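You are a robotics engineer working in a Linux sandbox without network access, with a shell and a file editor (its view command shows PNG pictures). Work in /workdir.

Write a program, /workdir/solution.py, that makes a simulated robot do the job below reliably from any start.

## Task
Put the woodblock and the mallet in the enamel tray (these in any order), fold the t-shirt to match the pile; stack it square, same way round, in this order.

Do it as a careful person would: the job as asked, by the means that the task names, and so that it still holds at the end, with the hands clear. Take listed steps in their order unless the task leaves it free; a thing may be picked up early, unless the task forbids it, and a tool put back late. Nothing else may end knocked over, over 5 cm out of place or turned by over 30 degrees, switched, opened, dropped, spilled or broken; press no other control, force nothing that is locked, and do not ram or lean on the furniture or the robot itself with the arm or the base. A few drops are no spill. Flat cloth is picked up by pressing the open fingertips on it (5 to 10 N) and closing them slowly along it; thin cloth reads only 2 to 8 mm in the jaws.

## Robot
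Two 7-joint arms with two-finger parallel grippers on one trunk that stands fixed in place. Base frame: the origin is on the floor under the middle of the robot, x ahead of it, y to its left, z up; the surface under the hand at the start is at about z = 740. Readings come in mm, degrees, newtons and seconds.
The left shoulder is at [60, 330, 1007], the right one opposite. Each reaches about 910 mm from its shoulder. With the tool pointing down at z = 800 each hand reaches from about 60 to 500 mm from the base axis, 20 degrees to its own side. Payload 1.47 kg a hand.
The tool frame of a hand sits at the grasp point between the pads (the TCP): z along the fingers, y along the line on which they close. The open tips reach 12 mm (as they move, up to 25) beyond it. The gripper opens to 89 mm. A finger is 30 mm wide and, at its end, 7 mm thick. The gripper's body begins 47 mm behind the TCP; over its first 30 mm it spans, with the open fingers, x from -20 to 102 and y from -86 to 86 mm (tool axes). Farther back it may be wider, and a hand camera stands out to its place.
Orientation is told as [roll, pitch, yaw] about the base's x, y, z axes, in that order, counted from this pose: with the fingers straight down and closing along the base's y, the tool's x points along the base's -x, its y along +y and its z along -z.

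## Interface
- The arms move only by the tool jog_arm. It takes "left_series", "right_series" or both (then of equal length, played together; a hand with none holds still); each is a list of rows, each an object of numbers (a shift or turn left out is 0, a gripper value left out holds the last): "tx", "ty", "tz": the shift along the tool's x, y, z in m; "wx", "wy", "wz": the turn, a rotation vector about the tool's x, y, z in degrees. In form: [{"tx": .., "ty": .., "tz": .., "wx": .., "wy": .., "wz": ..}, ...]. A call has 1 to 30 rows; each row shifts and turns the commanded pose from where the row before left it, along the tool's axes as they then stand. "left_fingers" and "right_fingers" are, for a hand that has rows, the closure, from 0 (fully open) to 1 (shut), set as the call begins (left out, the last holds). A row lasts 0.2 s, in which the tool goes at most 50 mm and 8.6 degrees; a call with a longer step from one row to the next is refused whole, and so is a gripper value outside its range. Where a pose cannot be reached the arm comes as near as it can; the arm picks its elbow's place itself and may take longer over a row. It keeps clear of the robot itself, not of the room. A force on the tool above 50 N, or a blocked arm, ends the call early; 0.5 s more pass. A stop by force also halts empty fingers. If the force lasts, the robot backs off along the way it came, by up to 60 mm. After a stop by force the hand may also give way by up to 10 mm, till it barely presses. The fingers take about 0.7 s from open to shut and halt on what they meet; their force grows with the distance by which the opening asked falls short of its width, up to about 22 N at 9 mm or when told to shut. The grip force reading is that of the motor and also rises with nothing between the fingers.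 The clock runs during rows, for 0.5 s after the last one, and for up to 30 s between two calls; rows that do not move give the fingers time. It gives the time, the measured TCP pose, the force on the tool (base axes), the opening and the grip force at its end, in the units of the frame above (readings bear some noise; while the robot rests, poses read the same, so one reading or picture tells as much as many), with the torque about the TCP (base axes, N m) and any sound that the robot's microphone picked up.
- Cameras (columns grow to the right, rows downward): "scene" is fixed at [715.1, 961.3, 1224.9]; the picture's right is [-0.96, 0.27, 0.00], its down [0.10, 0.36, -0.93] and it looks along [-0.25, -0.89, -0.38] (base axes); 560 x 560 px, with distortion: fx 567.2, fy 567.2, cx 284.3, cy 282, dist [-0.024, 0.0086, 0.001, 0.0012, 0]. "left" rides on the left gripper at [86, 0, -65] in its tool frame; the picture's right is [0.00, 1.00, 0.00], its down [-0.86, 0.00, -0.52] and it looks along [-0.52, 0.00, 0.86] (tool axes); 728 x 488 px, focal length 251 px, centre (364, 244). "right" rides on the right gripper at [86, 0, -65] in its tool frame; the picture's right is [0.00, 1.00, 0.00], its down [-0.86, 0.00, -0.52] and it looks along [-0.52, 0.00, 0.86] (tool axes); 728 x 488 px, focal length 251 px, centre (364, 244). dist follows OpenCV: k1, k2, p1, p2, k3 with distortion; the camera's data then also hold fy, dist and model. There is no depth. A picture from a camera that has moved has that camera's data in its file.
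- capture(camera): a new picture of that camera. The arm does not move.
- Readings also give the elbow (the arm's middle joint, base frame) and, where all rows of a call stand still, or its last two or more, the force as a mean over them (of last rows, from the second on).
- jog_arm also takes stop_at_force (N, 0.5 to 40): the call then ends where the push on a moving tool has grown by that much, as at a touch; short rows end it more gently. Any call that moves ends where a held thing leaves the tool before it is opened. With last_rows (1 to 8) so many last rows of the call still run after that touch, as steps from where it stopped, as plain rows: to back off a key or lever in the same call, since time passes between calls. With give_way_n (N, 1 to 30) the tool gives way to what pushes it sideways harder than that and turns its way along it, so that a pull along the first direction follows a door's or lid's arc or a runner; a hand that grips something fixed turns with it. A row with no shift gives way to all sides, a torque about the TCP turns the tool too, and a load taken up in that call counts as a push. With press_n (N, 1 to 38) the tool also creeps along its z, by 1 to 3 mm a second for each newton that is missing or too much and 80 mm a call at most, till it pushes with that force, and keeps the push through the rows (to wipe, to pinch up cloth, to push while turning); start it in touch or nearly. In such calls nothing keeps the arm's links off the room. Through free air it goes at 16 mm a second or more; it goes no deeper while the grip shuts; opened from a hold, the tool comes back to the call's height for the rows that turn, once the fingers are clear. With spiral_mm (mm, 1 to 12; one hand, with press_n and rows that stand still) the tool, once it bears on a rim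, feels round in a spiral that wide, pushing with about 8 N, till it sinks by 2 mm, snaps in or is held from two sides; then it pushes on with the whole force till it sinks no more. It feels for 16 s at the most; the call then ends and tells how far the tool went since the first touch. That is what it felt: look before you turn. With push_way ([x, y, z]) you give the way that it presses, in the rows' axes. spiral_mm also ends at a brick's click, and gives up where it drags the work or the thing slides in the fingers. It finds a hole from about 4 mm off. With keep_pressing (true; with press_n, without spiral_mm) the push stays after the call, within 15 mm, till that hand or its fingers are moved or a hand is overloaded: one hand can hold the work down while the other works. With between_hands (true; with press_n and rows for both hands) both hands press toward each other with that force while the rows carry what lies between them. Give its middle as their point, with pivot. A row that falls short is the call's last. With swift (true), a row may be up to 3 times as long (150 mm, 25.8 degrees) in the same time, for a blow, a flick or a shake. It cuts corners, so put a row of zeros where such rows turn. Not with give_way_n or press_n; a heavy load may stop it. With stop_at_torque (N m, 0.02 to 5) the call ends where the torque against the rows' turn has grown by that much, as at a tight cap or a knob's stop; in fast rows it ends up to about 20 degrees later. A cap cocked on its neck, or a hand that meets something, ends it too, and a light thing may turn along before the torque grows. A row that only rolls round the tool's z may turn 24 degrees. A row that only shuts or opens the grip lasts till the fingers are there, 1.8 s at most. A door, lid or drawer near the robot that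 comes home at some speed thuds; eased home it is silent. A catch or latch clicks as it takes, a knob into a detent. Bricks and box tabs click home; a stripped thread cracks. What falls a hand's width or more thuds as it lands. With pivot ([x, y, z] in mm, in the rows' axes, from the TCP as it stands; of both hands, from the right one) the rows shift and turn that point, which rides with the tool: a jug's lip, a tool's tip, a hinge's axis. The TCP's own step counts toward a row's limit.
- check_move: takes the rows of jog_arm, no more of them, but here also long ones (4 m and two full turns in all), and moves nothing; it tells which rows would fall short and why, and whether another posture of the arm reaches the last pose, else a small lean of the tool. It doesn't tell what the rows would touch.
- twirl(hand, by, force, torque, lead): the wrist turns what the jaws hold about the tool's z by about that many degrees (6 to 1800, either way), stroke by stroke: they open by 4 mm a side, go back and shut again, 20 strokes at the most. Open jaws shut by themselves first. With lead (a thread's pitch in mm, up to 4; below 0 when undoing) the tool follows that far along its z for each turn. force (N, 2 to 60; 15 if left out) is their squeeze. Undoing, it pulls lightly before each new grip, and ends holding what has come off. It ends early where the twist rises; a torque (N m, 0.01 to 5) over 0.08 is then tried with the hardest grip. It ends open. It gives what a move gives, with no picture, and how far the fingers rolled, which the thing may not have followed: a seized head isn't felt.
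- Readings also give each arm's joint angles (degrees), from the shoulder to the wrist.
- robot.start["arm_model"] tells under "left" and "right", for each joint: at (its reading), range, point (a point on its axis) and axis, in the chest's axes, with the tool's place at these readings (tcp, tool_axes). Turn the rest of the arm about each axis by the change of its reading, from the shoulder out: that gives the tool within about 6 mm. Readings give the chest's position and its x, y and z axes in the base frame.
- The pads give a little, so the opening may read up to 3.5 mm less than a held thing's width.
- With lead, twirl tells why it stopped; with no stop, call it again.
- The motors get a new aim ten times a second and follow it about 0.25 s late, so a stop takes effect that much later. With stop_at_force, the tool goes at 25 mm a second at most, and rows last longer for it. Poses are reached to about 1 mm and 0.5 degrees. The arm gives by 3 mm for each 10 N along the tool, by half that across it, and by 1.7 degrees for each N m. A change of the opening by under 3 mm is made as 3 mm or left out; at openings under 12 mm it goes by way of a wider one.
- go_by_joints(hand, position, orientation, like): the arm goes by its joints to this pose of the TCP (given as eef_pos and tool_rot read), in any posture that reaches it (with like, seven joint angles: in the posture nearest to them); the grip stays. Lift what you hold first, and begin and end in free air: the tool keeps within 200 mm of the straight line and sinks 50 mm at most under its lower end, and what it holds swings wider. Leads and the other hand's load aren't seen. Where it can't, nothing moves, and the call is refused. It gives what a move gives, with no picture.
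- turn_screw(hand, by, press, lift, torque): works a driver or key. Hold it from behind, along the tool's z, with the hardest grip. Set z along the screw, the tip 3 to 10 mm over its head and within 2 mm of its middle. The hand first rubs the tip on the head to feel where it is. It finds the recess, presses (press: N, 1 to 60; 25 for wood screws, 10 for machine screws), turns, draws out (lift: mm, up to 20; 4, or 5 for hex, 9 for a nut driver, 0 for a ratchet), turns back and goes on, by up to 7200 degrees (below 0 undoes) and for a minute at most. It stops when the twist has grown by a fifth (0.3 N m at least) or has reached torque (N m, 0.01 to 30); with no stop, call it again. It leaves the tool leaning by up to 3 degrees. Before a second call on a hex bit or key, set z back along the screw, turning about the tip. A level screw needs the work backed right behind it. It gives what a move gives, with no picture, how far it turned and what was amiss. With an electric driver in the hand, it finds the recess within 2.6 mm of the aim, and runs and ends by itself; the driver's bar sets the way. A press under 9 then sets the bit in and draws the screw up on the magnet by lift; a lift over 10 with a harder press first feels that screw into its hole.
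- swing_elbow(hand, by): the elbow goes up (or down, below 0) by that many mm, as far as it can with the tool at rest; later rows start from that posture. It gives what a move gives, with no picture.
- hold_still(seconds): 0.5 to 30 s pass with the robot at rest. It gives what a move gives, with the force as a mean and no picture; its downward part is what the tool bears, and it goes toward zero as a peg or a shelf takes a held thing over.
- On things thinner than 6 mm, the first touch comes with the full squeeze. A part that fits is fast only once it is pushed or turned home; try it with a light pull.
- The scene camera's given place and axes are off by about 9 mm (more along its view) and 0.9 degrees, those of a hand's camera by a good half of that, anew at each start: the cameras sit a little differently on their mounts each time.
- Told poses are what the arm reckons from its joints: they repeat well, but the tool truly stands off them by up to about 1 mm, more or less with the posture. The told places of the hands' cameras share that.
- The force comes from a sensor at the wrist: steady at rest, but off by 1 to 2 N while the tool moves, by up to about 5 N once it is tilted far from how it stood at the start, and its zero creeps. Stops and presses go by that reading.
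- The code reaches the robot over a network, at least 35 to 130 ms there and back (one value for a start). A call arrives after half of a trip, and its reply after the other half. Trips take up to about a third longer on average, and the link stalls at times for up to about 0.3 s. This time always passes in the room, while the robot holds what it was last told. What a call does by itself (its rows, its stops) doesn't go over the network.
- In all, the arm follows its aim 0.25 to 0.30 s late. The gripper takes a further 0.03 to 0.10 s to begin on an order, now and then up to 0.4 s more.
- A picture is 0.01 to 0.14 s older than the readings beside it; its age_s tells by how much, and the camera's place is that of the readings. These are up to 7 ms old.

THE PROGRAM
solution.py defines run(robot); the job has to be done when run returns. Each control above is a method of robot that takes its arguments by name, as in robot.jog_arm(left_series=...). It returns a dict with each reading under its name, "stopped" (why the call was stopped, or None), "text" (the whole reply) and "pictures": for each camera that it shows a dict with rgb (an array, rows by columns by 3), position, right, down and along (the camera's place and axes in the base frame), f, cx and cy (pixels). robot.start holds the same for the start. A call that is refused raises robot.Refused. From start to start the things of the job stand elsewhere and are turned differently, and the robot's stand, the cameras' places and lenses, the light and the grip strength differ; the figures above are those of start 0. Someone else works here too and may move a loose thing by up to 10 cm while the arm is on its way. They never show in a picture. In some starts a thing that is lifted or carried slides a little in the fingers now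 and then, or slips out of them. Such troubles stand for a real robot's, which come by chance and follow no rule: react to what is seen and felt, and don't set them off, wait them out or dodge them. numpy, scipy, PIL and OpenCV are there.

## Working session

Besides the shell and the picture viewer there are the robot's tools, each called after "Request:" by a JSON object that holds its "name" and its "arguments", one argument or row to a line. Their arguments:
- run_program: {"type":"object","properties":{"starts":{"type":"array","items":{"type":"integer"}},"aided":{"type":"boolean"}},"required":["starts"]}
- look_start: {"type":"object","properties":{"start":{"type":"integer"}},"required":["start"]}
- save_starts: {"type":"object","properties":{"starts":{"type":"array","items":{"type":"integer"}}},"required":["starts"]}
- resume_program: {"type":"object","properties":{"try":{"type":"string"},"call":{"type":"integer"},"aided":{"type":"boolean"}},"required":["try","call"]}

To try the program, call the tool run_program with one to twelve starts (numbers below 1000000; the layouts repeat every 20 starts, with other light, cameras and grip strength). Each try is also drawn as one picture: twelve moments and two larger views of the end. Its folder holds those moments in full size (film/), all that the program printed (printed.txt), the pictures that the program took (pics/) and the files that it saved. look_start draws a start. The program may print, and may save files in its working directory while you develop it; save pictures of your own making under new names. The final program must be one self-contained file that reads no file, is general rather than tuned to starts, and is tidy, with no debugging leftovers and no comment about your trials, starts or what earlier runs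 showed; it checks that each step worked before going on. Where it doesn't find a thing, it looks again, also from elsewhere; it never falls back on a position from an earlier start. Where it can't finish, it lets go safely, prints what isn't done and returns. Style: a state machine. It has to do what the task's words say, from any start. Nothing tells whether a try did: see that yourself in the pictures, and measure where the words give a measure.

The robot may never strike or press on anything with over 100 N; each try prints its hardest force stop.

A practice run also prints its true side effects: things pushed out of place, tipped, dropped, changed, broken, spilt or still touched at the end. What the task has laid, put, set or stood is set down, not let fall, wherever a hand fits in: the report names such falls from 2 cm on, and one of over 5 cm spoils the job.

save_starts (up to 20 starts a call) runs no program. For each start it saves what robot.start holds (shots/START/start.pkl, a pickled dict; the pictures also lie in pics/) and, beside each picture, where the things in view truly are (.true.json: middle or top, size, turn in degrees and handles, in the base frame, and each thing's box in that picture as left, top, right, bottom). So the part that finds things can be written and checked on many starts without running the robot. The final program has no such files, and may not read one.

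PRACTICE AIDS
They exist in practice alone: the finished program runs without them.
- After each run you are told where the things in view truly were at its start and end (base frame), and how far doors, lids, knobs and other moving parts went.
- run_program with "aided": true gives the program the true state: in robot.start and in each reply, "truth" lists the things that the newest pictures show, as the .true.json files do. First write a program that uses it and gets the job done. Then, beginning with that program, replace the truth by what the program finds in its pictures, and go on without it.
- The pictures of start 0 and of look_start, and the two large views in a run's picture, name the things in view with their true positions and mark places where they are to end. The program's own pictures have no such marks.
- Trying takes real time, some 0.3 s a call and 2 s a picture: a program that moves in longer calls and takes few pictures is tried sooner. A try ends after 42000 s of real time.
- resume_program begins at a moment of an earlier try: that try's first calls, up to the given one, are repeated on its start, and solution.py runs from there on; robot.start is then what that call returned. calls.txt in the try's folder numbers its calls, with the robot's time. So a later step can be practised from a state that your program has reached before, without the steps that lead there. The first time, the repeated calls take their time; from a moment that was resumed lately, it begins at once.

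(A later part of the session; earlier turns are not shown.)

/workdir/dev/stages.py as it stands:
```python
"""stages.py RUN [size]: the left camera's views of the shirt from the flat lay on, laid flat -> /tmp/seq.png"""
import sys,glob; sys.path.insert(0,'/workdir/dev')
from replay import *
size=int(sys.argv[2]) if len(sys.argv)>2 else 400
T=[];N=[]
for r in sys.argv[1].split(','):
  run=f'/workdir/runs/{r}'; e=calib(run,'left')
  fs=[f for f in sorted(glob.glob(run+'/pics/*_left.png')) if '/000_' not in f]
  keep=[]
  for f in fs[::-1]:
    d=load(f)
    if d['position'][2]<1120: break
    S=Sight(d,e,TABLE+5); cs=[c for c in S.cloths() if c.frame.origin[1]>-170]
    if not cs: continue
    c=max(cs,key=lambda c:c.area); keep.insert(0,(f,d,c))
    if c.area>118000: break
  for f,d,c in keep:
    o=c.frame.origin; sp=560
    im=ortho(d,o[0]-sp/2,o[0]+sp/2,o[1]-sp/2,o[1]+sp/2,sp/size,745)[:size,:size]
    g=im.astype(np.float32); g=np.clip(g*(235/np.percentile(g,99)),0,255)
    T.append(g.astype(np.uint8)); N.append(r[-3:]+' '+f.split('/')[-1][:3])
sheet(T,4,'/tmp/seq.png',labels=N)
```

Request:
{"name": "run_program", "arguments": {
  "starts": [200,201,202,203,204,205,206,207,208,209,210,211],
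  "aided": true
}}

```text
start 200: the program ran to its end; ended at 316 s after 202 calls; force stops 0; side effects: none; picture: runs/022_start200/film.png
truly, at the start (base frame, mm): woodblock middle [381.0, 151.0, 765.0], turned -57.0 degrees; tray top [502.0, 377.0, 744.0], turned -100.0 degrees; mallet middle [620.0, 208.0, 760.0], turned -90.0 degrees; yellow t-shirt middle [538.0, -93.0, 771.0], its own corners (two of the hem, then the upper outer ends) [[615.0, -86.0, 741.0], [543.0, -96.0, 741.0], [487.0, 8.0, 741.0], [592.0, -168.0, 741.0]], the middle of its top edge [453.0, -69.0, 745.0], 21% lying open; enamel tray middle [502.0, 377.0, 752.0], turned -100.0 degrees
truly, at the end (base frame, mm): woodblock middle [453.0, 355.0, 769.0], turned -100.0 degrees; tray top [502.0, 377.0, 744.0], turned -100.0 degrees; mallet middle [511.0, 410.0, 764.0], turned -100.0 degrees; yellow t-shirt middle [530.0, -443.0, 794.0], its own corners (two of the hem, then the upper outer ends) [[588.0, -395.0, 788.0], [584.0, -471.0, 789.0], [573.0, -479.0, 792.0], [559.0, -390.0, 793.0]], the middle of its top edge [644.0, -428.0, 783.0], 29% lying open; enamel tray middle [502.0, 377.0, 752.0], turned -100.0 degrees; folded yellow t-shirt middle [540.0, -437.0, 771.0], turned -81.0 degrees; folded yellow t-shirt middle [551.0, -426.0, 750.0], turned -84.0 degrees
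done

start 201: the program ran to its end; ended at 301 s after 207 calls; force stops 0; side effects: none; picture: runs/022_start201/film.png
truly, at the start (base frame, mm): woodblock middle [319.0, 260.0, 765.0], turned -63.0 degrees; tray top [473.0, 467.0, 744.0], turned -68.0 degrees; mallet middle [529.0, 251.0, 760.0], turned 118.0 degrees; yellow t-shirt middle [488.0, 7.0, 771.0], its own corners (two of the hem, then the upper outer ends) [[565.0, 14.0, 741.0], [493.0, 4.0, 741.0], [437.0, 108.0, 741.0], [542.0, -68.0, 741.0]], the middle of its top edge [403.0, 31.0, 745.0], 21% lying open; folded yellow t-shirt middle [439.0, -394.0, 771.0], turned -97.0 degrees; folded yellow t-shirt middle [448.0, -398.0, 750.0], turned -99.0 degrees; enamel tray middle [473.0, 467.0, 752.0], turned -68.0 degrees
truly, at the end (base frame, mm): woodblock middle [522.0, 454.0, 769.0], turned -68.0 degrees; tray top [473.0, 467.0, 744.0], turned -68.0 degrees; mallet middle [470.0, 505.0, 764.0], turned 111.0 degrees; yellow t-shirt middle [430.0, -385.0, 794.0], its own corners (two of the hem, then the upper outer ends) [[500.0, -387.0, 793.0], [485.0, -452.0, 792.0], [465.0, -434.0, 789.0], [457.0, -346.0, 798.0]], the middle of its top edge [538.0, -402.0, 783.0], 29% lying open; enamel tray middle [473.0, 467.0, 752.0], turned -68.0 degrees; folded yellow t-shirt middle [439.0, -394.0, 771.0], turned -97.0 degrees; folded yellow t-shirt middle [448.0, -398.0, 750.0], turned -99.0 degrees
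done

start 202: the program ran to its end; ended at 307 s after 201 calls; force stops 0; side effects: none; picture: runs/022_start202/film.png
truly, at the start (base frame, mm): woodblock middle [330.0, 213.0, 765.0], turned 137.0 degrees; tray top [445.0, 385.0, 744.0], turned -93.0 degrees; mallet middle [609.0, 206.0, 760.0], turned 58.0 degrees; yellow t-shirt middle [488.0, -43.0, 771.0], its own corners (two of the hem, then the upper outer ends) [[565.0, -36.0, 741.0], [493.0, -46.0, 741.0], [437.0, 58.0, 741.0], [542.0, -118.0, 741.0]], the middle of its top edge [403.0, -19.0, 745.0], 21% lying open; folded yellow t-shirt middle [427.0, -380.0, 771.0], turned -79.0 degrees; folded yellow t-shirt middle [438.0, -368.0, 750.0], turned -82.0 degrees; enamel tray middle [445.0, 385.0, 752.0], turned -93.0 degrees
truly, at the end (base frame, mm): woodblock middle [486.0, 351.0, 769.0], turned 86.0 degrees; tray top [445.0, 385.0, 744.0], turned -93.0 degrees; mallet middle [447.0, 420.0, 764.0], turned 86.0 degrees; yellow t-shirt middle [411.0, -381.0, 795.0], its own corners (two of the hem, then the upper outer ends) [[471.0, -358.0, 799.0], [463.0, -416.0, 793.0], [456.0, -392.0, 792.0], [433.0, -303.0, 791.0]], the middle of its top edge [524.0, -360.0, 783.0], 28% lying open; enamel tray middle [445.0, 385.0, 752.0], turned -93.0 degrees; folded yellow t-shirt middle [427.0, -380.0, 771.0], turned -79.0 degrees; folded yellow t-shirt middle [438.0, -368.0, 750.0], turned -82.0 degrees
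done

start 203: the program ran to its end; ended at 297 s after 205 calls; force stops 0; side effects: none; picture: runs/022_start203/film.png
truly, at the start (base frame, mm): woodblock middle [322.0, 293.0, 765.0], turned 92.0 degrees; tray top [477.0, 525.0, 744.0], turned -90.0 degrees; mallet middle [475.0, 303.0, 760.0], turned 133.0 degrees; yellow t-shirt middle [488.0, 57.0, 771.0], its own corners (two of the hem, then the upper outer ends) [[565.0, 64.0, 741.0], [493.0, 54.0, 741.0], [437.0, 158.0, 741.0], [542.0, -18.0, 741.0]], the middle of its top edge [403.0, 81.0, 745.0], 21% lying open; folded yellow t-shirt middle [463.0, -288.0, 771.0], turned -80.0 degrees; folded yellow t-shirt middle [474.0, -276.0, 750.0], turned -83.0 degrees
truly, at the end (base frame, mm): woodblock middle [522.0, 494.0, 769.0], turned 90.0 degrees; tray top [477.0, 525.0, 744.0], turned -90.0 degrees; mallet middle [478.0, 557.0, 764.0], turned 89.0 degrees; yellow t-shirt middle [444.0, -282.0, 796.0], its own corners (two of the hem, then the upper outer ends) [[487.0, -192.0, 785.0], [496.0, -284.0, 789.0], [476.0, -297.0, 793.0], [469.0, -226.0, 801.0]], the middle of its top edge [558.0, -263.0, 783.0], 28% lying open; folded yellow t-shirt middle [463.0, -288.0, 771.0], turned -80.0 degrees; enamel tray middle [477.0, 525.0, 752.0], turned -90.0 degrees; folded yellow t-shirt middle [474.0, -276.0, 750.0], turned -83.0 degrees
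done

start 204: the program ran to its end; ended at 286 s after 193 calls; force stops 0; side effects: none; picture: runs/022_start204/film.png
truly, at the start (base frame, mm): woodblock middle [441.0, 156.0, 765.0], turned -122.0 degrees; tray top [479.0, 340.0, 744.0], turned -73.0 degrees; mallet middle [636.0, 159.0, 760.0], turned 67.0 degrees; yellow t-shirt middle [542.0, -67.0, 771.0], its own corners (two of the hem, then the upper outer ends) [[465.0, -74.0, 741.0], [537.0, -64.0, 741.0], [593.0, -168.0, 741.0], [488.0, 9.0, 741.0]], the middle of its top edge [627.0, -91.0, 745.0], 20% lying open; folded yellow t-shirt middle [489.0, -463.0, 771.0], turned -94.0 degrees; enamel tray middle [479.0, 340.0, 752.0], turned -73.0 degrees; folded yellow t-shirt middle [499.0, -463.0, 750.0], turned -96.0 degrees
truly, at the end (base frame, mm): woodblock middle [530.0, 321.0, 769.0], turned -74.0 degrees; tray top [479.0, 340.0, 744.0], turned -73.0 degrees; mallet middle [471.0, 369.0, 764.0], turned 107.0 degrees; yellow t-shirt middle [480.0, -450.0, 794.0], its own corners (two of the hem, then the upper outer ends) [[545.0, -434.0, 790.0], [526.0, -467.0, 791.0], [506.0, -451.0, 796.0], [521.0, -418.0, 795.0]], the middle of its top edge [595.0, -456.0, 783.0], 30% lying open; enamel tray middle [479.0, 340.0, 752.0], turned -73.0 degrees; folded yellow t-shirt middle [489.0, -463.0, 771.0], turned -94.0 degrees; folded yellow t-shirt middle [499.0, -463.0, 750.0], turned -96.0 degrees
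done

start 205: the program ran to its end; ended at 295 s after 199 calls; force stops 0; side effects: none; picture: runs/022_start205/film.png
truly, at the start (base frame, mm): woodblock middle [327.0, 236.0, 765.0], turned -157.0 degrees; tray top [365.0, 470.0, 744.0], turned -101.0 degrees; mallet middle [525.0, 239.0, 760.0], turned 74.0 degrees; yellow t-shirt middle [442.0, 33.0, 771.0], its own corners (two of the hem, then the upper outer ends) [[365.0, 26.0, 741.0], [437.0, 36.0, 741.0], [493.0, -68.0, 741.0], [388.0, 109.0, 741.0]], the middle of its top edge [527.0, 9.0, 745.0], 20% lying open; folded yellow t-shirt middle [364.0, -358.0, 771.0], turned -87.0 degrees; folded yellow t-shirt middle [375.0, -352.0, 750.0], turned -90.0 degrees; enamel tray middle [365.0, 470.0, 752.0], turned -101.0 degrees; washing tub middle [674.0, -334.0, 782.0], turned -93.0 degrees
truly, at the end (base frame, mm): woodblock middle [397.0, 432.0, 769.0], turned -102.0 degrees; tray top [365.0, 470.0, 744.0], turned -101.0 degrees; mallet middle [368.0, 502.0, 764.0], turned 77.0 degrees; yellow t-shirt middle [359.0, -359.0, 796.0], its own corners (two of the hem, then the upper outer ends) [[423.0, -328.0, 789.0], [416.0, -377.0, 790.0], [407.0, -425.0, 792.0], [389.0, -328.0, 798.0]], the middle of its top edge [468.0, -356.0, 783.0], 27% lying open; folded yellow t-shirt middle [366.0, -358.0, 771.0], turned -87.0 degrees; enamel tray middle [365.0, 470.0, 752.0], turned -101.0 degrees; folded yellow t-shirt middle [378.0, -352.0, 750.0], turned -89.0 degrees; washing tub middle [674.0, -334.0, 782.0], turned -93.0 degrees
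done

start 206: the program ran to its end; ended at 300 s after 201 calls; force stops 0; side effects: none; picture: runs/022_start206/film.png
truly, at the start (base frame, mm): woodblock middle [327.0, 285.0, 765.0], turned -99.0 degrees; tray top [376.0, 508.0, 744.0], turned -83.0 degrees; mallet middle [545.0, 320.0, 760.0], turned -128.0 degrees; yellow t-shirt middle [438.0, 57.0, 771.0], its own corners (two of the hem, then the upper outer ends) [[515.0, 64.0, 741.0], [443.0, 54.0, 741.0], [387.0, 158.0, 741.0], [492.0, -18.0, 741.0]], the middle of its top edge [353.0, 81.0, 745.0], 21% lying open; enamel tray middle [376.0, 508.0, 752.0], turned -83.0 degrees; folded yellow t-shirt middle [400.0, -361.0, 771.0], turned -91.0 degrees; folded yellow t-shirt middle [410.0, -359.0, 750.0], turned -93.0 degrees
truly, at the end (base frame, mm): woodblock middle [333.0, 473.0, 769.0], turned -84.0 degrees; tray top [376.0, 508.0, 744.0], turned -83.0 degrees; mallet middle [372.0, 542.0, 764.0], turned -85.0 degrees; yellow t-shirt middle [391.0, -360.0, 794.0], its own corners (two of the hem, then the upper outer ends) [[451.0, -325.0, 789.0], [432.0, -384.0, 795.0], [438.0, -383.0, 792.0], [440.0, -313.0, 790.0]], the middle of its top edge [494.0, -356.0, 783.0], 29% lying open; folded yellow t-shirt middle [400.0, -361.0, 771.0], turned -91.0 degrees; enamel tray middle [376.0, 508.0, 752.0], turned -83.0 degrees; folded yellow t-shirt middle [410.0, -359.0, 750.0], turned -93.0 degrees
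done

start 207: the program ran to its end; ended at 294 s after 199 calls; force stops 0; side effects: none; picture: runs/022_start207/film.png
truly, at the start (base frame, mm): woodblock middle [339.0, 265.0, 765.0], turned -19.0 degrees; tray top [425.0, 469.0, 744.0], turned -107.0 degrees; mallet middle [466.0, 239.0, 760.0], turned 30.0 degrees; yellow t-shirt middle [438.0, 7.0, 771.0], its own corners (two of the hem, then the upper outer ends) [[515.0, 14.0, 741.0], [443.0, 4.0, 741.0], [387.0, 108.0, 741.0], [492.0, -68.0, 741.0]], the middle of its top edge [353.0, 31.0, 745.0], 21% lying open; enamel tray middle [425.0, 469.0, 752.0], turned -107.0 degrees; folded yellow t-shirt middle [456.0, -321.0, 771.0], turned -90.0 degrees; folded yellow t-shirt middle [466.0, -318.0, 750.0], turned -92.0 degrees
truly, at the end (base frame, mm): woodblock middle [457.0, 426.0, 769.0], turned -108.0 degrees; tray top [425.0, 469.0, 744.0], turned -107.0 degrees; mallet middle [435.0, 498.0, 764.0], turned 73.0 degrees; yellow t-shirt middle [446.0, -320.0, 795.0], its own corners (two of the hem, then the upper outer ends) [[500.0, -308.0, 793.0], [483.0, -339.0, 796.0], [482.0, -372.0, 796.0], [495.0, -279.0, 792.0]], the middle of its top edge [562.0, -322.0, 783.0], 28% lying open; enamel tray middle [425.0, 469.0, 752.0], turned -107.0 degrees; folded yellow t-shirt middle [458.0, -321.0, 771.0], turned -89.0 degrees; folded yellow t-shirt middle [468.0, -318.0, 750.0], turned -92.0 degrees
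done

start 208: the program ran to its end; ended at 281 s after 194 calls; force stops 0; side effects: none; picture: runs/022_start208/film.png
truly, at the start (base frame, mm): woodblock middle [301.0, 141.0, 765.0], turned 91.0 degrees; tray top [420.0, 337.0, 744.0], turned -92.0 degrees; mallet middle [512.0, 154.0, 760.0], turned 127.0 degrees; yellow t-shirt middle [442.0, -67.0, 771.0], its own corners (two of the hem, then the upper outer ends) [[365.0, -74.0, 741.0], [437.0, -64.0, 741.0], [493.0, -168.0, 741.0], [388.0, 9.0, 741.0]], the middle of its top edge [527.0, -91.0, 745.0], 20% lying open; folded yellow t-shirt middle [393.0, -419.0, 771.0], turned -84.0 degrees; folded yellow t-shirt middle [405.0, -411.0, 750.0], turned -87.0 degrees; enamel tray middle [420.0, 337.0, 752.0], turned -92.0 degrees
truly, at the end (base frame, mm): woodblock middle [463.0, 305.0, 769.0], turned 88.0 degrees; tray top [420.0, 337.0, 744.0], turned -92.0 degrees; mallet middle [419.0, 371.0, 764.0], turned 88.0 degrees; yellow t-shirt middle [382.0, -422.0, 795.0], its own corners (two of the hem, then the upper outer ends) [[437.0, -398.0, 790.0], [434.0, -451.0, 788.0], [412.0, -497.0, 794.0], [423.0, -365.0, 792.0]], the middle of its top edge [499.0, -414.0, 783.0], 28% lying open; enamel tray middle [420.0, 337.0, 752.0], turned -92.0 degrees; folded yellow t-shirt middle [395.0, -419.0, 771.0], turned -84.0 degrees; folded yellow t-shirt middle [406.0, -410.0, 750.0], turned -86.0 degrees
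done

start 209: the program ran to its end; ended at 287 s after 198 calls; force stops 0; side effects: none; picture: runs/022_start209/film.png
truly, at the start (base frame, mm): woodblock middle [404.0, 242.0, 765.0], turned -31.0 degrees; tray top [482.0, 417.0, 744.0], turned -104.0 degrees; mallet middle [573.0, 206.0, 760.0], turned -58.0 degrees; yellow t-shirt middle [538.0, -43.0, 771.0], its own corners (two of the hem, then the upper outer ends) [[615.0, -36.0, 741.0], [543.0, -46.0, 741.0], [487.0, 58.0, 741.0], [592.0, -118.0, 741.0]], the middle of its top edge [453.0, -19.0, 745.0], 21% lying open; folded yellow t-shirt middle [469.0, -435.0, 771.0], turned -89.0 degrees; folded yellow t-shirt middle [479.0, -431.0, 750.0], turned -92.0 degrees
truly, at the end (base frame, mm): woodblock middle [431.0, 397.0, 769.0], turned -104.0 degrees; tray top [482.0, 417.0, 744.0], turned -104.0 degrees; mallet middle [490.0, 450.0, 764.0], turned -103.0 degrees; yellow t-shirt middle [464.0, -438.0, 796.0], its own corners (two of the hem, then the upper outer ends) [[525.0, -421.0, 791.0], [500.0, -489.0, 793.0], [511.0, -499.0, 793.0], [493.0, -378.0, 795.0]], the middle of its top edge [581.0, -432.0, 783.0], 28% lying open; enamel tray middle [482.0, 417.0, 752.0], turned -104.0 degrees; folded yellow t-shirt middle [469.0, -435.0, 771.0], turned -89.0 degrees; folded yellow t-shirt middle [479.0, -431.0, 750.0], turned -91.0 degrees
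done

start 210: the program ran to its end; ended at 308 s after 194 calls; force stops 0; side effects: none; picture: runs/022_start210/film.png
truly, at the start (base frame, mm): woodblock middle [347.0, 340.0, 765.0], turned 14.0 degrees; tray top [415.0, 513.0, 744.0], turned -96.0 degrees; mallet middle [578.0, 264.0, 760.0], turned -46.0 degrees; yellow t-shirt middle [492.0, 83.0, 771.0], its own corners (two of the hem, then the upper outer ends) [[415.0, 76.0, 741.0], [487.0, 86.0, 741.0], [543.0, -18.0, 741.0], [438.0, 158.0, 741.0]], the middle of its top edge [577.0, 59.0, 745.0], 20% lying open; enamel tray middle [415.0, 513.0, 752.0], turned -96.0 degrees; folded yellow t-shirt middle [438.0, -318.0, 771.0], turned -69.0 degrees; folded yellow t-shirt middle [447.0, -310.0, 750.0], turned -72.0 degrees
truly, at the end (base frame, mm): woodblock middle [367.0, 488.0, 769.0], turned 84.0 degrees; tray top [415.0, 513.0, 744.0], turned -96.0 degrees; mallet middle [419.0, 547.0, 764.0], turned -95.0 degrees; yellow t-shirt middle [429.0, -333.0, 795.0], its own corners (two of the hem, then the upper outer ends) [[478.0, -292.0, 789.0], [486.0, -349.0, 794.0], [470.0, -396.0, 792.0], [465.0, -307.0, 795.0]], the middle of its top edge [538.0, -303.0, 783.0], 27% lying open; folded yellow t-shirt middle [442.0, -317.0, 771.0], turned -69.0 degrees; enamel tray middle [415.0, 513.0, 752.0], turned -96.0 degrees; folded yellow t-shirt middle [450.0, -309.0, 750.0], turned -71.0 degrees
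done

start 211: the program ran to its end; ended at 308 s after 201 calls; force stops 0; side effects: none; picture: runs/022_start211/film.png
truly, at the start (base frame, mm): woodblock middle [283.0, 291.0, 765.0], turned 140.0 degrees; tray top [459.0, 484.0, 744.0], turned -93.0 degrees; mallet middle [419.0, 262.0, 760.0], turned -37.0 degrees; yellow t-shirt middle [438.0, 57.0, 771.0], its own corners (two of the hem, then the upper outer ends) [[515.0, 64.0, 741.0], [443.0, 54.0, 741.0], [387.0, 158.0, 741.0], [492.0, -18.0, 741.0]], the middle of its top edge [353.0, 81.0, 745.0], 21% lying open; folded yellow t-shirt middle [397.0, -268.0, 771.0], turned -92.0 degrees; folded yellow t-shirt middle [407.0, -267.0, 750.0], turned -95.0 degrees; enamel tray middle [459.0, 484.0, 752.0], turned -93.0 degrees
truly, at the end (base frame, mm): woodblock middle [406.0, 459.0, 769.0], turned 86.0 degrees; tray top [459.0, 484.0, 744.0], turned -93.0 degrees; mallet middle [456.0, 517.0, 764.0], turned -94.0 degrees; yellow t-shirt middle [386.0, -266.0, 795.0], its own corners (two of the hem, then the upper outer ends) [[439.0, -241.0, 791.0], [426.0, -294.0, 792.0], [426.0, -329.0, 791.0], [417.0, -244.0, 797.0]], the middle of its top edge [498.0, -274.0, 783.0], 29% lying open; enamel tray middle [459.0, 484.0, 752.0], turned -93.0 degrees; folded yellow t-shirt middle [399.0, -268.0, 771.0], turned -92.0 degrees; folded yellow t-shirt middle [409.0, -267.0, 750.0], turned -94.0 degrees
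done
```

```bash
cd /workdir; for r in runs/022_start*; do echo $r $(grep -E "^==" $r/dev.log | sed 's/== //' | grep -vE "check_tools|put_away|survey|choose|check_sides" | tr '\n' ' '); grep -E "MISHAP|   packet|   corner|   end|   half" $r/dev.log | cut -c1-110 | grep -v "^   half"; done
```

```text
runs/022_start200 inspect open_by_tips inspect lay_by_hem inspect fold_sleeve fold_corner fold_sleeve fold_corner fold_half check_packet turn_round check_packet stack check_stack
   corner u 35 out 116 way 61
   corner u 41 out 119 way 65
   packet [400.  29.] 176 L 233 W 195 out 7 fill 0.90 [[92,94,94,96,96,94,88],[-98,-94,-94,-95,-93,-93,-99]]
   packet [473.  30.] 3 L 234 W 197 out 7 fill 0.89 [[92,95,97,98,96,95,89],[-98,-96,-95,-95,-94,-94,-99]]
   end [11. 14.] fill 0.89
runs/022_start201 inspect open_by_tips inspect lay_by_hem inspect fold_sleeve fold_corner fold_sleeve fold_corner fold_half check_packet turn_round check_packet stack check_stack
   corner u 46 out 109 way 47
   corner u 78 out 150 way 127
   packet [394. 100.] -180 L 208 W 200 out 6 fill 0.91 [[96,98,97,99,99,97,101],[-84,-98,-101,-99,-97,-93,-93]
   packet [456. 100.] -7 L 229 W 195 out 9 fill 0.89 [[91,94,95,97,98,98,101],[-96,-99,-98,-97,-91,-91,-90]]
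   end [ 7. 16.] fill 0.90
runs/022_start202 inspect open_by_tips inspect lay_by_hem inspect fold_sleeve fold_corner fold_sleeve fold_corner fold_half check_packet turn_round check_packet stack check_stack
   corner u 47 out 132 way 93
   corner u 54 out 132 way 93
   packet [370.  44.] 180 L 238 W 183 out 1 fill 0.89 [[86,87,87,91,91,89,90],[-90,-89,-89,-89,-89,-87,-92]]
   packet [448.  43.] 3 L 238 W 185 out -0 fill 0.88 [[84,87,89,92,93,92,92],[-90,-90,-91,-90,-90,-89,-92]]
   end [15. 11.] fill 0.87
runs/022_start203 inspect open_by_tips inspect lay_by_hem inspect fold_sleeve fold_corner fold_sleeve fold_corner fold_half check_packet turn_round check_packet stack check_stack
   corner u 62 out 131 way 91
   corner u 50 out 121 way 70
   packet [379. 106.] 178 L 223 W 184 out -1 fill 0.88 [[80,85,86,91,92,87,94],[-86,-87,-88,-89,-88,-87,-90]]
   packet [452. 104.] 3 L 228 W 192 out -1 fill 0.85 [[78,85,85,90,92,93,97],[-86,-85,-89,-91,-90,-88,-91]]
   end [14. 14.] fill 0.87
runs/022_start204 inspect open_by_tips inspect lay_by_hem inspect fold_sleeve fold_corner fold_sleeve fold_corner fold_half check_packet stack check_stack
   corner u 48 out 130 way 88
   corner u 36 out 136 way 101
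   packet [686. -38.] 1 L 231 W 193 out 3 fill 0.91 [[95,92,92,93,96,96,99],[-95,-96,-94,-95,-94,-93,-91]]
   end [10. 21.] fill 0.89
runs/022_start205 inspect open_by_tips inspect lay_by_hem inspect fold_sleeve fold_corner fold_sleeve fold_corner fold_half check_packet stack check_stack
   corner u 74 out 132 way 92
   corner u 63 out 140 way 107
   packet [652.  84.] 0 L 224 W 188 out -1 fill 0.90 [[89,89,89,89,90,90,94],[-87,-85,-89,-91,-92,-90,-94]]
   end [ 5. 10.] fill 0.87
runs/022_start206 inspect open_by_tips inspect lay_by_hem inspect fold_sleeve fold_corner fold_sleeve fold_corner fold_half check_packet turn_round check_packet stack check_stack
   corner u 46 out 128 way 83
   corner u 46 out 127 way 82
   packet [363. 101.] -179 L 238 W 190 out 2 fill 0.91 [[94,93,95,95,92,94,94],[-93,-93,-93,-93,-94,-94,-92]]
   packet [444. 103.] -7 L 240 W 189 out 2 fill 0.89 [[90,89,90,90,93,95,96],[-92,-91,-91,-92,-92,-93,-89]]
   end [ 9. 11.] fill 0.89
runs/022_start207 inspect open_by_tips inspect lay_by_hem inspect fold_sleeve fold_corner fold_sleeve fold_corner fold_half check_packet turn_round check_packet stack check_stack
   corner u 68 out 135 way 98
   corner u 74 out 149 way 126
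   packet [372.  99.] 179 L 231 W 182 out 1 fill 0.89 [[86,85,83,86,86,89,87],[-86,-86,-87,-86,-86,-85,-91]]
   packet [448.  98.] 2 L 233 W 182 out 0 fill 0.89 [[85,84,83,87,88,91,89],[-85,-85,-86,-87,-86,-88,-93]]
   end [9. 9.] fill 0.88
runs/022_start208 inspect open_by_tips inspect lay_by_hem inspect fold_sleeve fold_corner fold_sleeve fold_corner fold_half check_packet stack check_stack
   corner u 47 out 123 way 74
   corner u 44 out 129 way 87
   packet [658. -15.] -1 L 236 W 186 out 1 fill 0.88 [[87,87,86,88,89,87,88],[-90,-87,-86,-86,-87,-87,-94]]
   end [12. 10.] fill 0.87
runs/022_start209 inspect open_by_tips inspect lay_by_hem inspect fold_sleeve fold_corner fold_sleeve fold_corner fold_half check_packet turn_round check_packet stack check_stack
   corner u 58 out 131 way 90
   corner u 39 out 130 way 87
   packet [401.  51.] -176 L 216 W 183 out 1 fill 0.88 [[91,89,87,89,87,87,89],[-84,-86,-88,-88,-88,-90,-90]]
   packet [474.  49.] -10 L 222 W 175 out 5 fill 0.87 [[87,85,85,86,87,87,89],[-86,-87,-86,-85,-84,-83,-80]]
   end [12. 11.] fill 0.87
runs/022_start210 inspect open_by_tips inspect lay_by_hem inspect fold_sleeve fold_corner fold_sleeve fold_corner fold_half check_packet stack check_stack
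   corner u 69 out 137 way 102
   corner u 73 out 143 way 113
   packet [661.  87.] 0 L 228 W 186 out -1 fill 0.88 [[87,85,85,85,86,88,90],[-85,-83,-85,-88,-88,-86,-94]]
   end [10. 20.] fill 0.88
runs/022_start211 inspect open_by_tips inspect lay_by_hem inspect fold_sleeve fold_corner fold_sleeve fold_corner fold_half check_packet turn_round check_packet stack check_stack
   corner u 65 out 140 way 107
   corner u 77 out 140 way 109
   packet [362. 119.] -178 L 232 W 191 out -1 fill 0.89 [[87,88,91,92,91,92,93],[-93,-88,-89,-92,-93,-94,-95]]
   packet [444. 120.] -7 L 233 W 187 out 0 fill 0.88 [[85,84,88,91,92,92,93],[-91,-88,-88,-91,-91,-89,-92]]
   end [ 9. 11.] fill 0.86
```

```bash
cd /workdir; python3 dev/fin.py 022 | cut -c1-120
```

```text
200 u -116 113 v -105 96 L 87 86 93 95 R -104 -102 -102 -101 size 230x201 fill 0.89 ['done']
201 u -111 110 v -97 102 L 100 99 97 98 R -84 -90 -93 -96 size 219x197 fill 0.90 ['done']
202 u -124 109 v -105 91 L 88 90 91 89 R -92 -94 -97 -105 size 236x196 fill 0.86 ['done']
203 u -119 107 v -87 102 L 87 94 99 101 R -85 -85 -85 -87 size 228x191 fill 0.88 ['done']
204 u -117 115 v -90 117 L 107 109 116 117 R -90 -88 -81 -84 size 236x204 fill 0.89 ['done']
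205 u -109 114 v -97 99 L 91 92 95 98 R -88 -89 -90 -96 size 226x196 fill 0.88 ['done']
206 u -110 109 v -96 98 L 87 89 94 96 R -93 -96 -93 -96 size 220x196 fill 0.89 ['done']
207 u -112 113 v -97 94 L 83 83 87 92 R -83 -89 -88 -96 size 226x192 fill 0.86 ['done']
208 u -121 116 v -103 98 L 91 89 91 98 R -88 -93 -97 -102 size 238x202 fill 0.86 ['done']
209 u -111 120 v -99 102 L 85 86 93 102 R -98 -99 -94 -94 size 233x200 fill 0.88 ['done']
210 u -119 107 v -113 84 L 81 80 82 83 R -96 -101 -106 -112 size 226x199 fill 0.87 ['done']
211 u -114 115 v -100 99 L 95 95 95 99 R -83 -87 -91 -100 size 231x200 fill 0.87 ['done']
```

View /tmp/seq.png

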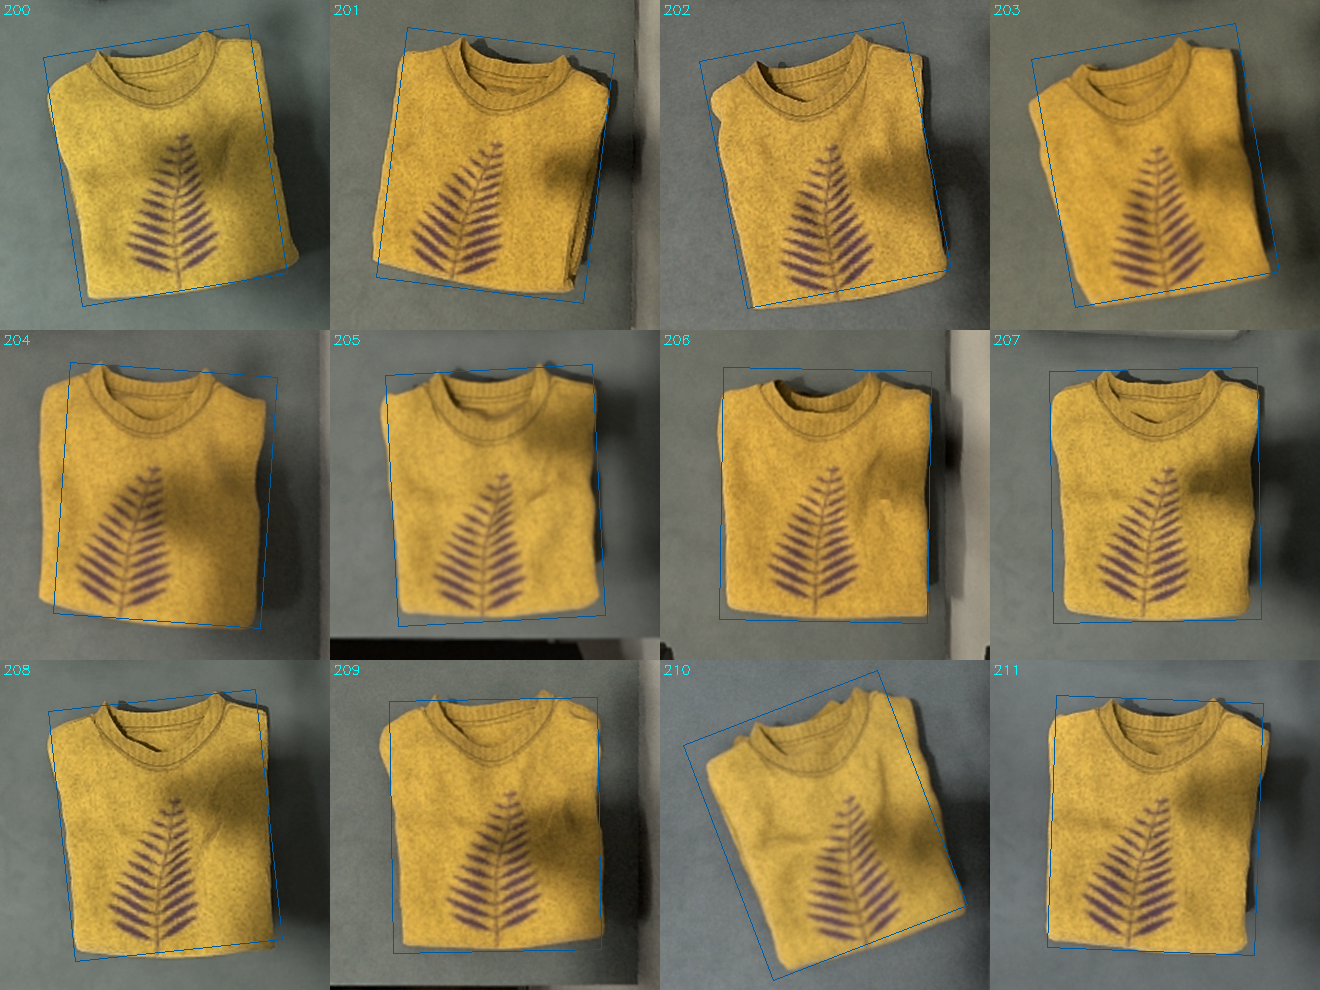

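```bash
cd /workdir; python3 dev/stages.py 022_start201,022_start206 330; python3 dev/table.py 022
```

```text
022_200 T 4 W  178  201  185  178  175 | fold    8   -5  196  233 | stack    0   -0  200  231
022_201 T 4 W  182  212  188  175  168 | fold   -1    7  201  208 | stack   -2   -0  198  219
022_202 T 4 W  162  176  179  181  196 | fold    2   -1  184  238 | stack   -1   -4  198  236
022_203 T 4 W  172  200  183  169  158 | fold   -2   -1  184  223 | stack   -2   -2  193  227
022_204 D 4 W  160  181  186  192  204 | fold   -3    4  195  231 | stack   -0    4  209  233
022_205 D 4 W  162  176  176  183  202 | fold   -4   -2  188  224 | stack   -3   -3  199  224
022_206 T 4 W  174  184  186  189  202 | fold    1    3  191  238 | stack   -0    0  196  222
022_207 T 4 W  176  198  178  168  142 | fold    1   -4  180  231 | stack   -2   -4  192  226
022_208 D 4 W  164  174  176  181  200 | fold    1   -7  185  236 | stack   -1    1  201  238
022_209 T 4 W  166  178  180  185  200 | fold    0   -3  182  216 | stack   -5    0  201  232
022_210 D 4 W  178  198  178  176  168 | fold   -2   -8  186  228 | stack   -1   -4  199  228
022_211 T 4 W  158  170  175  184  202 | fold   -0   -3  190  232 | stack   -2   -0  201  231
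```

View /tmp/seq.png

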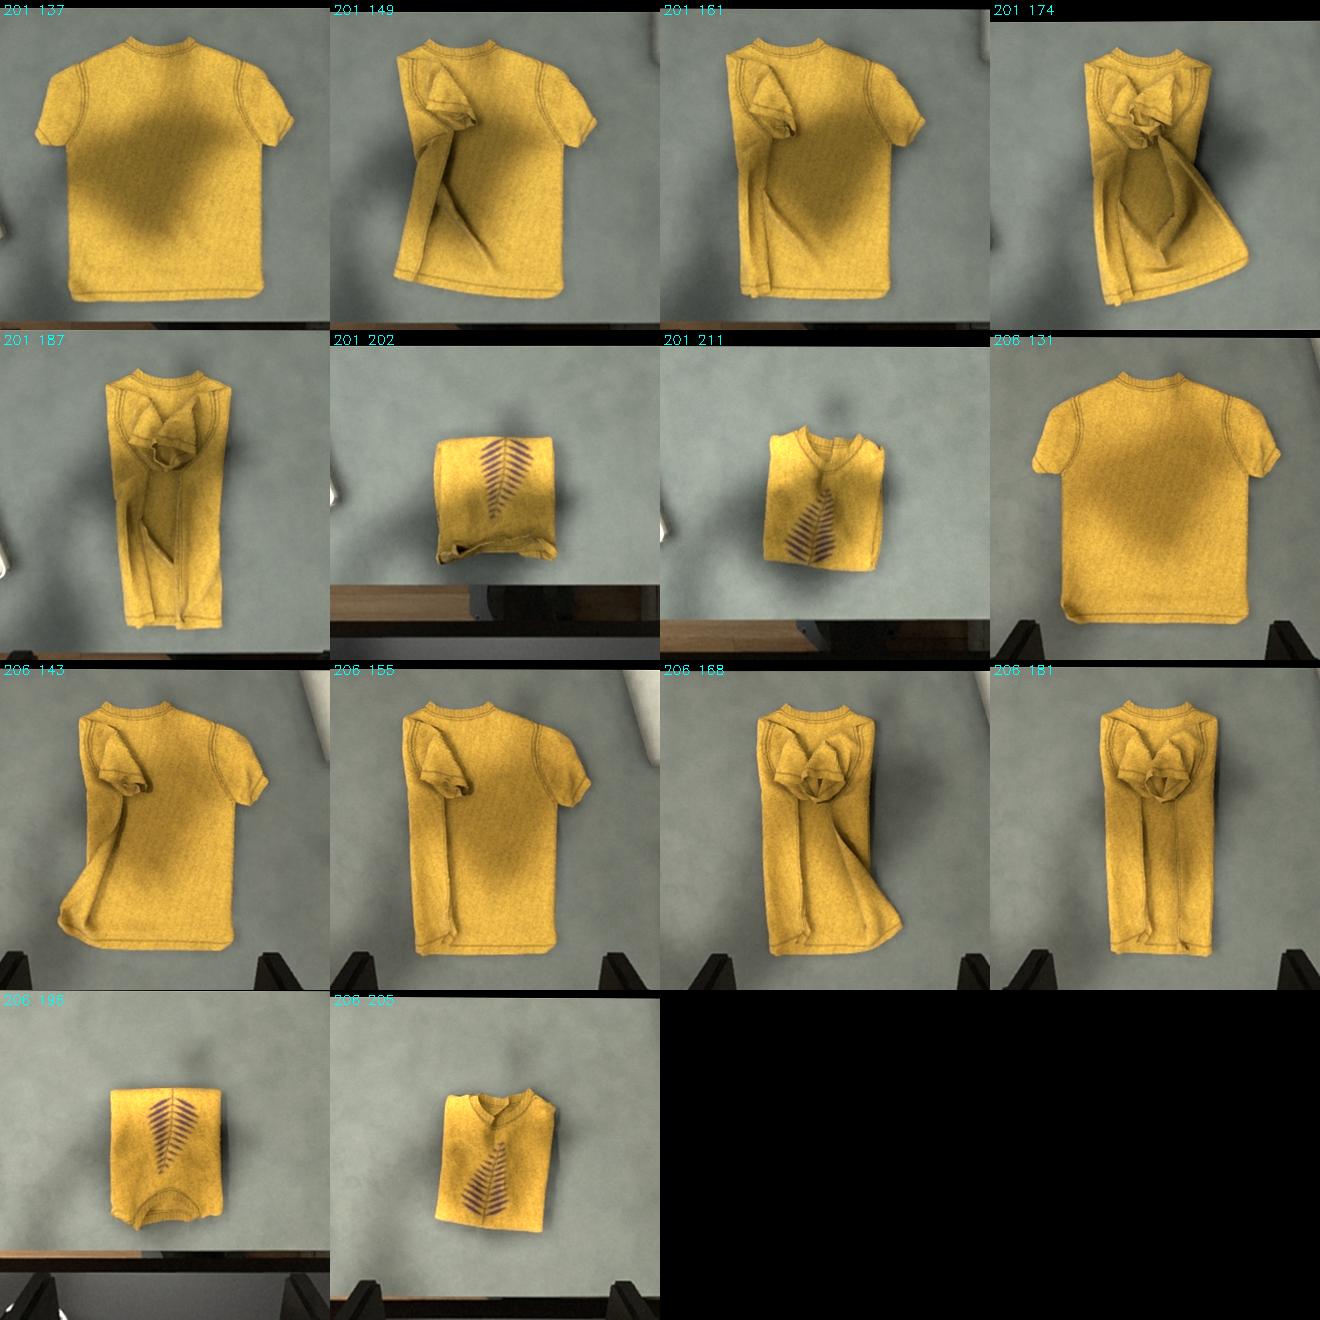

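```bash
cd /workdir; for n in 204 210; do echo $n; grep -E "error" runs/022_start$n/dev.log; sed -n '/== check_packet/,$p' runs/022_start$n/dev.log | grep -vE "pic |like" | cut -c1-260; done; python3 - <<'E'
import re,glob,numpy as np
for R in ('020','022'):
  for f in sorted(glob.glob(f'/workdir/runs/{R}_start*/dev.log')):
    s=open(f).read(); L=[l for l in s.split('\n') if l.startswith('   pile')]
    T=[l for l in s.split('\n') if l.startswith('   truth end')]
    m=re.match(r'   pile \[\s*(\S+)\s+(\S+)\s*\] (\S+) (\S+) \[\[(\S+), (\S+), (\S+)\], (\S+)\]',L[-1].replace('.]',' ]'))
    x,y,h=map(float,m.groups()[:3]); tx,ty,tz,ta=map(float,m.groups()[4:]); a=np.radians(ta+90); up=np.array([np.cos(a),np.sin(a)]); lf=np.array([-up[1],up[0]])
    rect=np.array(eval(T[-1].split('rect ')[1])); d=rect-[tx,ty]
    print(f[-11:-8],'seen-true',np.round([(np.array([x,y])-[tx,ty])@k for k in (up,lf)]),round(h-ta-90),m.group(4),'z',tz,'| true rect u',np.round(np.sort(d@up)).astype(int),'v',np.round(np.sort(d@lf)).astype(int),'top',T[-1].split('top ')[1].split()[0])
E
```

```text
204
   error {'left': [2.0, 3.6, 1.8], 'right': [5.9, -2.5, 0.0]} edge 304.0 heap [546. -77.]
== check_packet
   truth packet own [[733,-10,748],[728,-41,751],[703,-31,757],[720,6,751],[795,-35,742]] top 775.0 rect [[575,55],[580,-131],[788,-124],[788,63]]
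   packet [686. -38.] 1 L 231 W 193 out 3 fill 0.91 [[95,92,92,93,96,96,99],[-95,-96,-94,-95,-94,-93,-91]]
== stack
   pile [ 488. -459.] -3 217x185 [[489.0, -463.0, 771.0], -94.0]
   stack top 116 level 25 middle 0 side 94 half 63 width 74
[ 4393|261.9] down      l:[709,27,746,181,1,-20] F[0,0,0] w73.9 e[246,1118] r:[713,-100,747,-179,0,20] F[-1,0,2] w73.6 e[-272,1134]
[ 4425|262.7] down      l:[710,27,746,181,1,-20] F[-1,0,3] w74.2 e[246,1117] r:[714,-101,746,-179,0,19] F[0,-1,4] w73.9 e[-271,1134]
[ 4550|264.6] pinch     l:[710,20,746,181,1,-21] F[0,-5,8] w8.3 e[246,1116] r:[714,-95,745,-179,0,21] F[0,2,8] w7.0 e[-272,1131]
[ 4672|266.4] carry     l:[645,21,949,181,0,-20] F[0,-3,-1] w7.7 e[265,1229] r:[648,-95,948,-179,-1,20] F[0,3,0] w6.7 e[-287,1241]
[ 4948|269.9] carry     l:[368,-385,941,173,-4,-34] F[0,-5,-1] w7.0 e[131,1188] r:[354,-502,941,-187,-1,-10] F[1,5,0] w6.4 e[-337,1287]
[ 5176|272.6] carry     l:[517,-404,814,173,7,-52] F[0,-4,-1] w7.0 e[115,1061] r:[506,-520,798,-187,-1,-10] F[0,5,2] w6.4 e[-351,1278]
[ 5385|275.7] release   l:[522,-395,885,173,7,-51] F[0,0,0] w40.0 e[128,1107] r:[506,-529,867,-187,-1,-10] F[0,0,0] w39.7 e[-350,1291]
== check_stack
   truth end own [[545,-434,790],[526,-467,791],[506,-451,796],[521,-418,795],[595,-456,783]] top 816.0 rect [[375,-539],[577,-558],[592,-354],[395,-354]]
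   end [10. 21.] fill 0.89
210
   error {'left': [-2.1, 3.7, 1.3], 'right': [-1.9, -0.5, 0.0]} edge 254.0 heap [506.  92.]
== check_packet
   truth packet own [[710,108,747],[705,62,752],[671,24,751],[695,100,754],[762,80,742]] top 778.0 rect [[550,169],[547,4],[756,-7],[760,177]]
   packet [661.  87.] 0 L 228 W 186 out -1 fill 0.88 [[87,85,85,85,86,88,90],[-85,-83,-85,-88,-88,-86,-94]]
== stack
   pile [ 437. -320.] 21 218x184 [[438.0, -318.0, 771.0], -69.0]
   stack top 114 level 30 middle 0 side 86 half 60 width 64
[ 4619|283.5] down      l:[691,149,748,180,0,-20] F[1,0,2] w63.6 e[298,1167] r:[691,27,748,-180,0,20] F[1,1,4] w64.4 e[-241,1111]
[ 4660|284.3] down      l:[691,150,747,180,0,-20] F[0,1,4] w64.0 e[298,1166] r:[691,26,746,-180,0,20] F[-1,-1,5] w65.2 e[-241,1110]
[ 4820|286.2] pinch     l:[692,143,746,180,1,-21] F[1,-4,9] w7.2 e[298,1165] r:[691,33,748,-180,0,21] F[0,4,11] w8.8 e[-241,1110]
[ 4982|288.2] carry     l:[624,141,953,180,0,-20] F[0,-3,0] w6.4 e[308,1264] r:[623,32,952,-180,0,20] F[0,3,0] w8.0 e[-263,1226]
[ 5267|291.8] carry     l:[300,-303,943,197,10,-32] F[2,-4,0] w6.4 e[205,1268] r:[331,-411,940,-163,3,-9] F[-1,5,-1] w7.6 e[-316,1257]
[ 5545|294.5] carry     l:[446,-258,807,197,10,-33] F[1,-4,0] w6.4 e[184,1204] r:[479,-364,796,-163,3,-9] F[-3,4,4] w7.6 e[-332,1296]
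[ 5782|298.6] release   l:[446,-249,877,197,10,-32] F[0,0,0] w39.6 e[209,1237] r:[484,-373,866,-163,3,-9] F[1,0,-1] w39.6 e[-329,1303]
== check_stack
   truth end own [[478,-292,789],[486,-349,794],[470,-396,792],[465,-307,795],[538,-303,783]] top 819.0 rect [[311,-283],[361,-441],[560,-392],[497,-207]]
   end [10. 20.] fill 0.88
161 seen-true [-1. -0.] 1 210x178 z 771.0 | true rect u [-102 -101   97  102] v [-90 -79  91 100] top 820.0
162 seen-true [-1. -2.] 0 219x184 z 771.0 | true rect u [-102  -94   84   90] v [-99 -90  84  95] top 822.0
163 seen-true [ 1. -0.] 0 219x185 z 771.0 | true rect u [-97 -92  97  99] v [-101  -83  100  100] top 818.0
165 seen-true [2. 3.] -2 216x181 z 771.0 | true rect u [-106  -90   96  102] v [-92 -92  73 101] top 818.0
166 seen-true [ 1. -2.] 1 220x184 z 771.0 | true rect u [-106 -100   98  101] v [-104  -93   93   96] top 818.0
167 seen-true [0. 1.] 0 214x182 z 771.0 | true rect u [-111 -100   97  100] v [-93 -83  87  97] top 818.0
168 seen-true [0. 2.] -2 216x182 z 771.0 | true rect u [-109 -100   93  103] v [-94 -91  83  99] top 817.0
169 seen-true [0. 3.] -1 206x174 z 771.0 | true rect u [-100  -99   98   99] v [-93 -87  82 107] top 822.0
170 seen-true [-1. -1.] 0 214x181 z 771.0 | true rect u [-117  -99  100  102] v [-89 -86  89 100] top 816.0
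172 seen-true [0. 1.] 0 215x182 z 771.0 | true rect u [-113  -98   97  102] v [-83 -82  97 107] top 818.0
174 seen-true [0. 0.] -1 214x181 z 771.0 | true rect u [-115 -100   98  102] v [-91 -89  87  98] top 814.0
180 seen-true [0. 0.] 0 221x186 z 771.0 | true rect u [-111 -105   89  101] v [-95 -90  94  96] top 817.0
200 seen-true [ 1. -2.] 0 216x182 z 771.0 | true rect u [-109 -102   90  101] v [-105 -102   91   92] top 819.0
201 seen-true [ 1. -2.] 0 213x178 z 771.0 | true rect u [-106 -104   88   98] v [-91 -89 100 106] top 818.0
202 seen-true [-1. -1.] -1 218x184 z 771.0 | true rect u [-113 -110   86   87] v [-103  -88   87   92] top 816.0
203 seen-true [0. 0.] 0 213x180 z 771.0 | true rect u [-119 -117   84   94] v [-87 -84  83 111] top 819.0
204 seen-true [-1.  4.] 1 217x185 z 771.0 | true rect u [-108 -101   94   95] v [-89 -84 102 116] top 816.0
205 seen-true [2. 3.] 0 218x182 z 771.0 | true rect u [-105  -92   94   98] v [-102  -85   88   91] top 821.0
206 seen-true [ 2. -2.] 1 210x176 z 771.0 | true rect u [-110 -110   98  102] v [-96 -86  93 104] top 817.0
207 seen-true [ 2. -2.] 0 210x176 z 771.0 | true rect u [-110 -107   95   98] v [-96 -87  86  95] top 815.0
208 seen-true [0. 0.] -2 220x185 z 771.0 | true rect u [-113 -105   94  100] v [-99 -82  94  99] top 825.0
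209 seen-true [0. 0.] 1 219x185 z 771.0 | true rect u [-106  -99   93  100] v [-98 -93  85 100] top 820.0
210 seen-true [-2. -2.] 0 218x184 z 771.0 | true rect u [-116 -106   87   95] v [-113  -87   78   82] top 819.0
211 seen-true [1. 0.] 0 215x180 z 771.0 | true rect u [-106 -104   90  101] v [-105  -81   93   94] top 819.0
```

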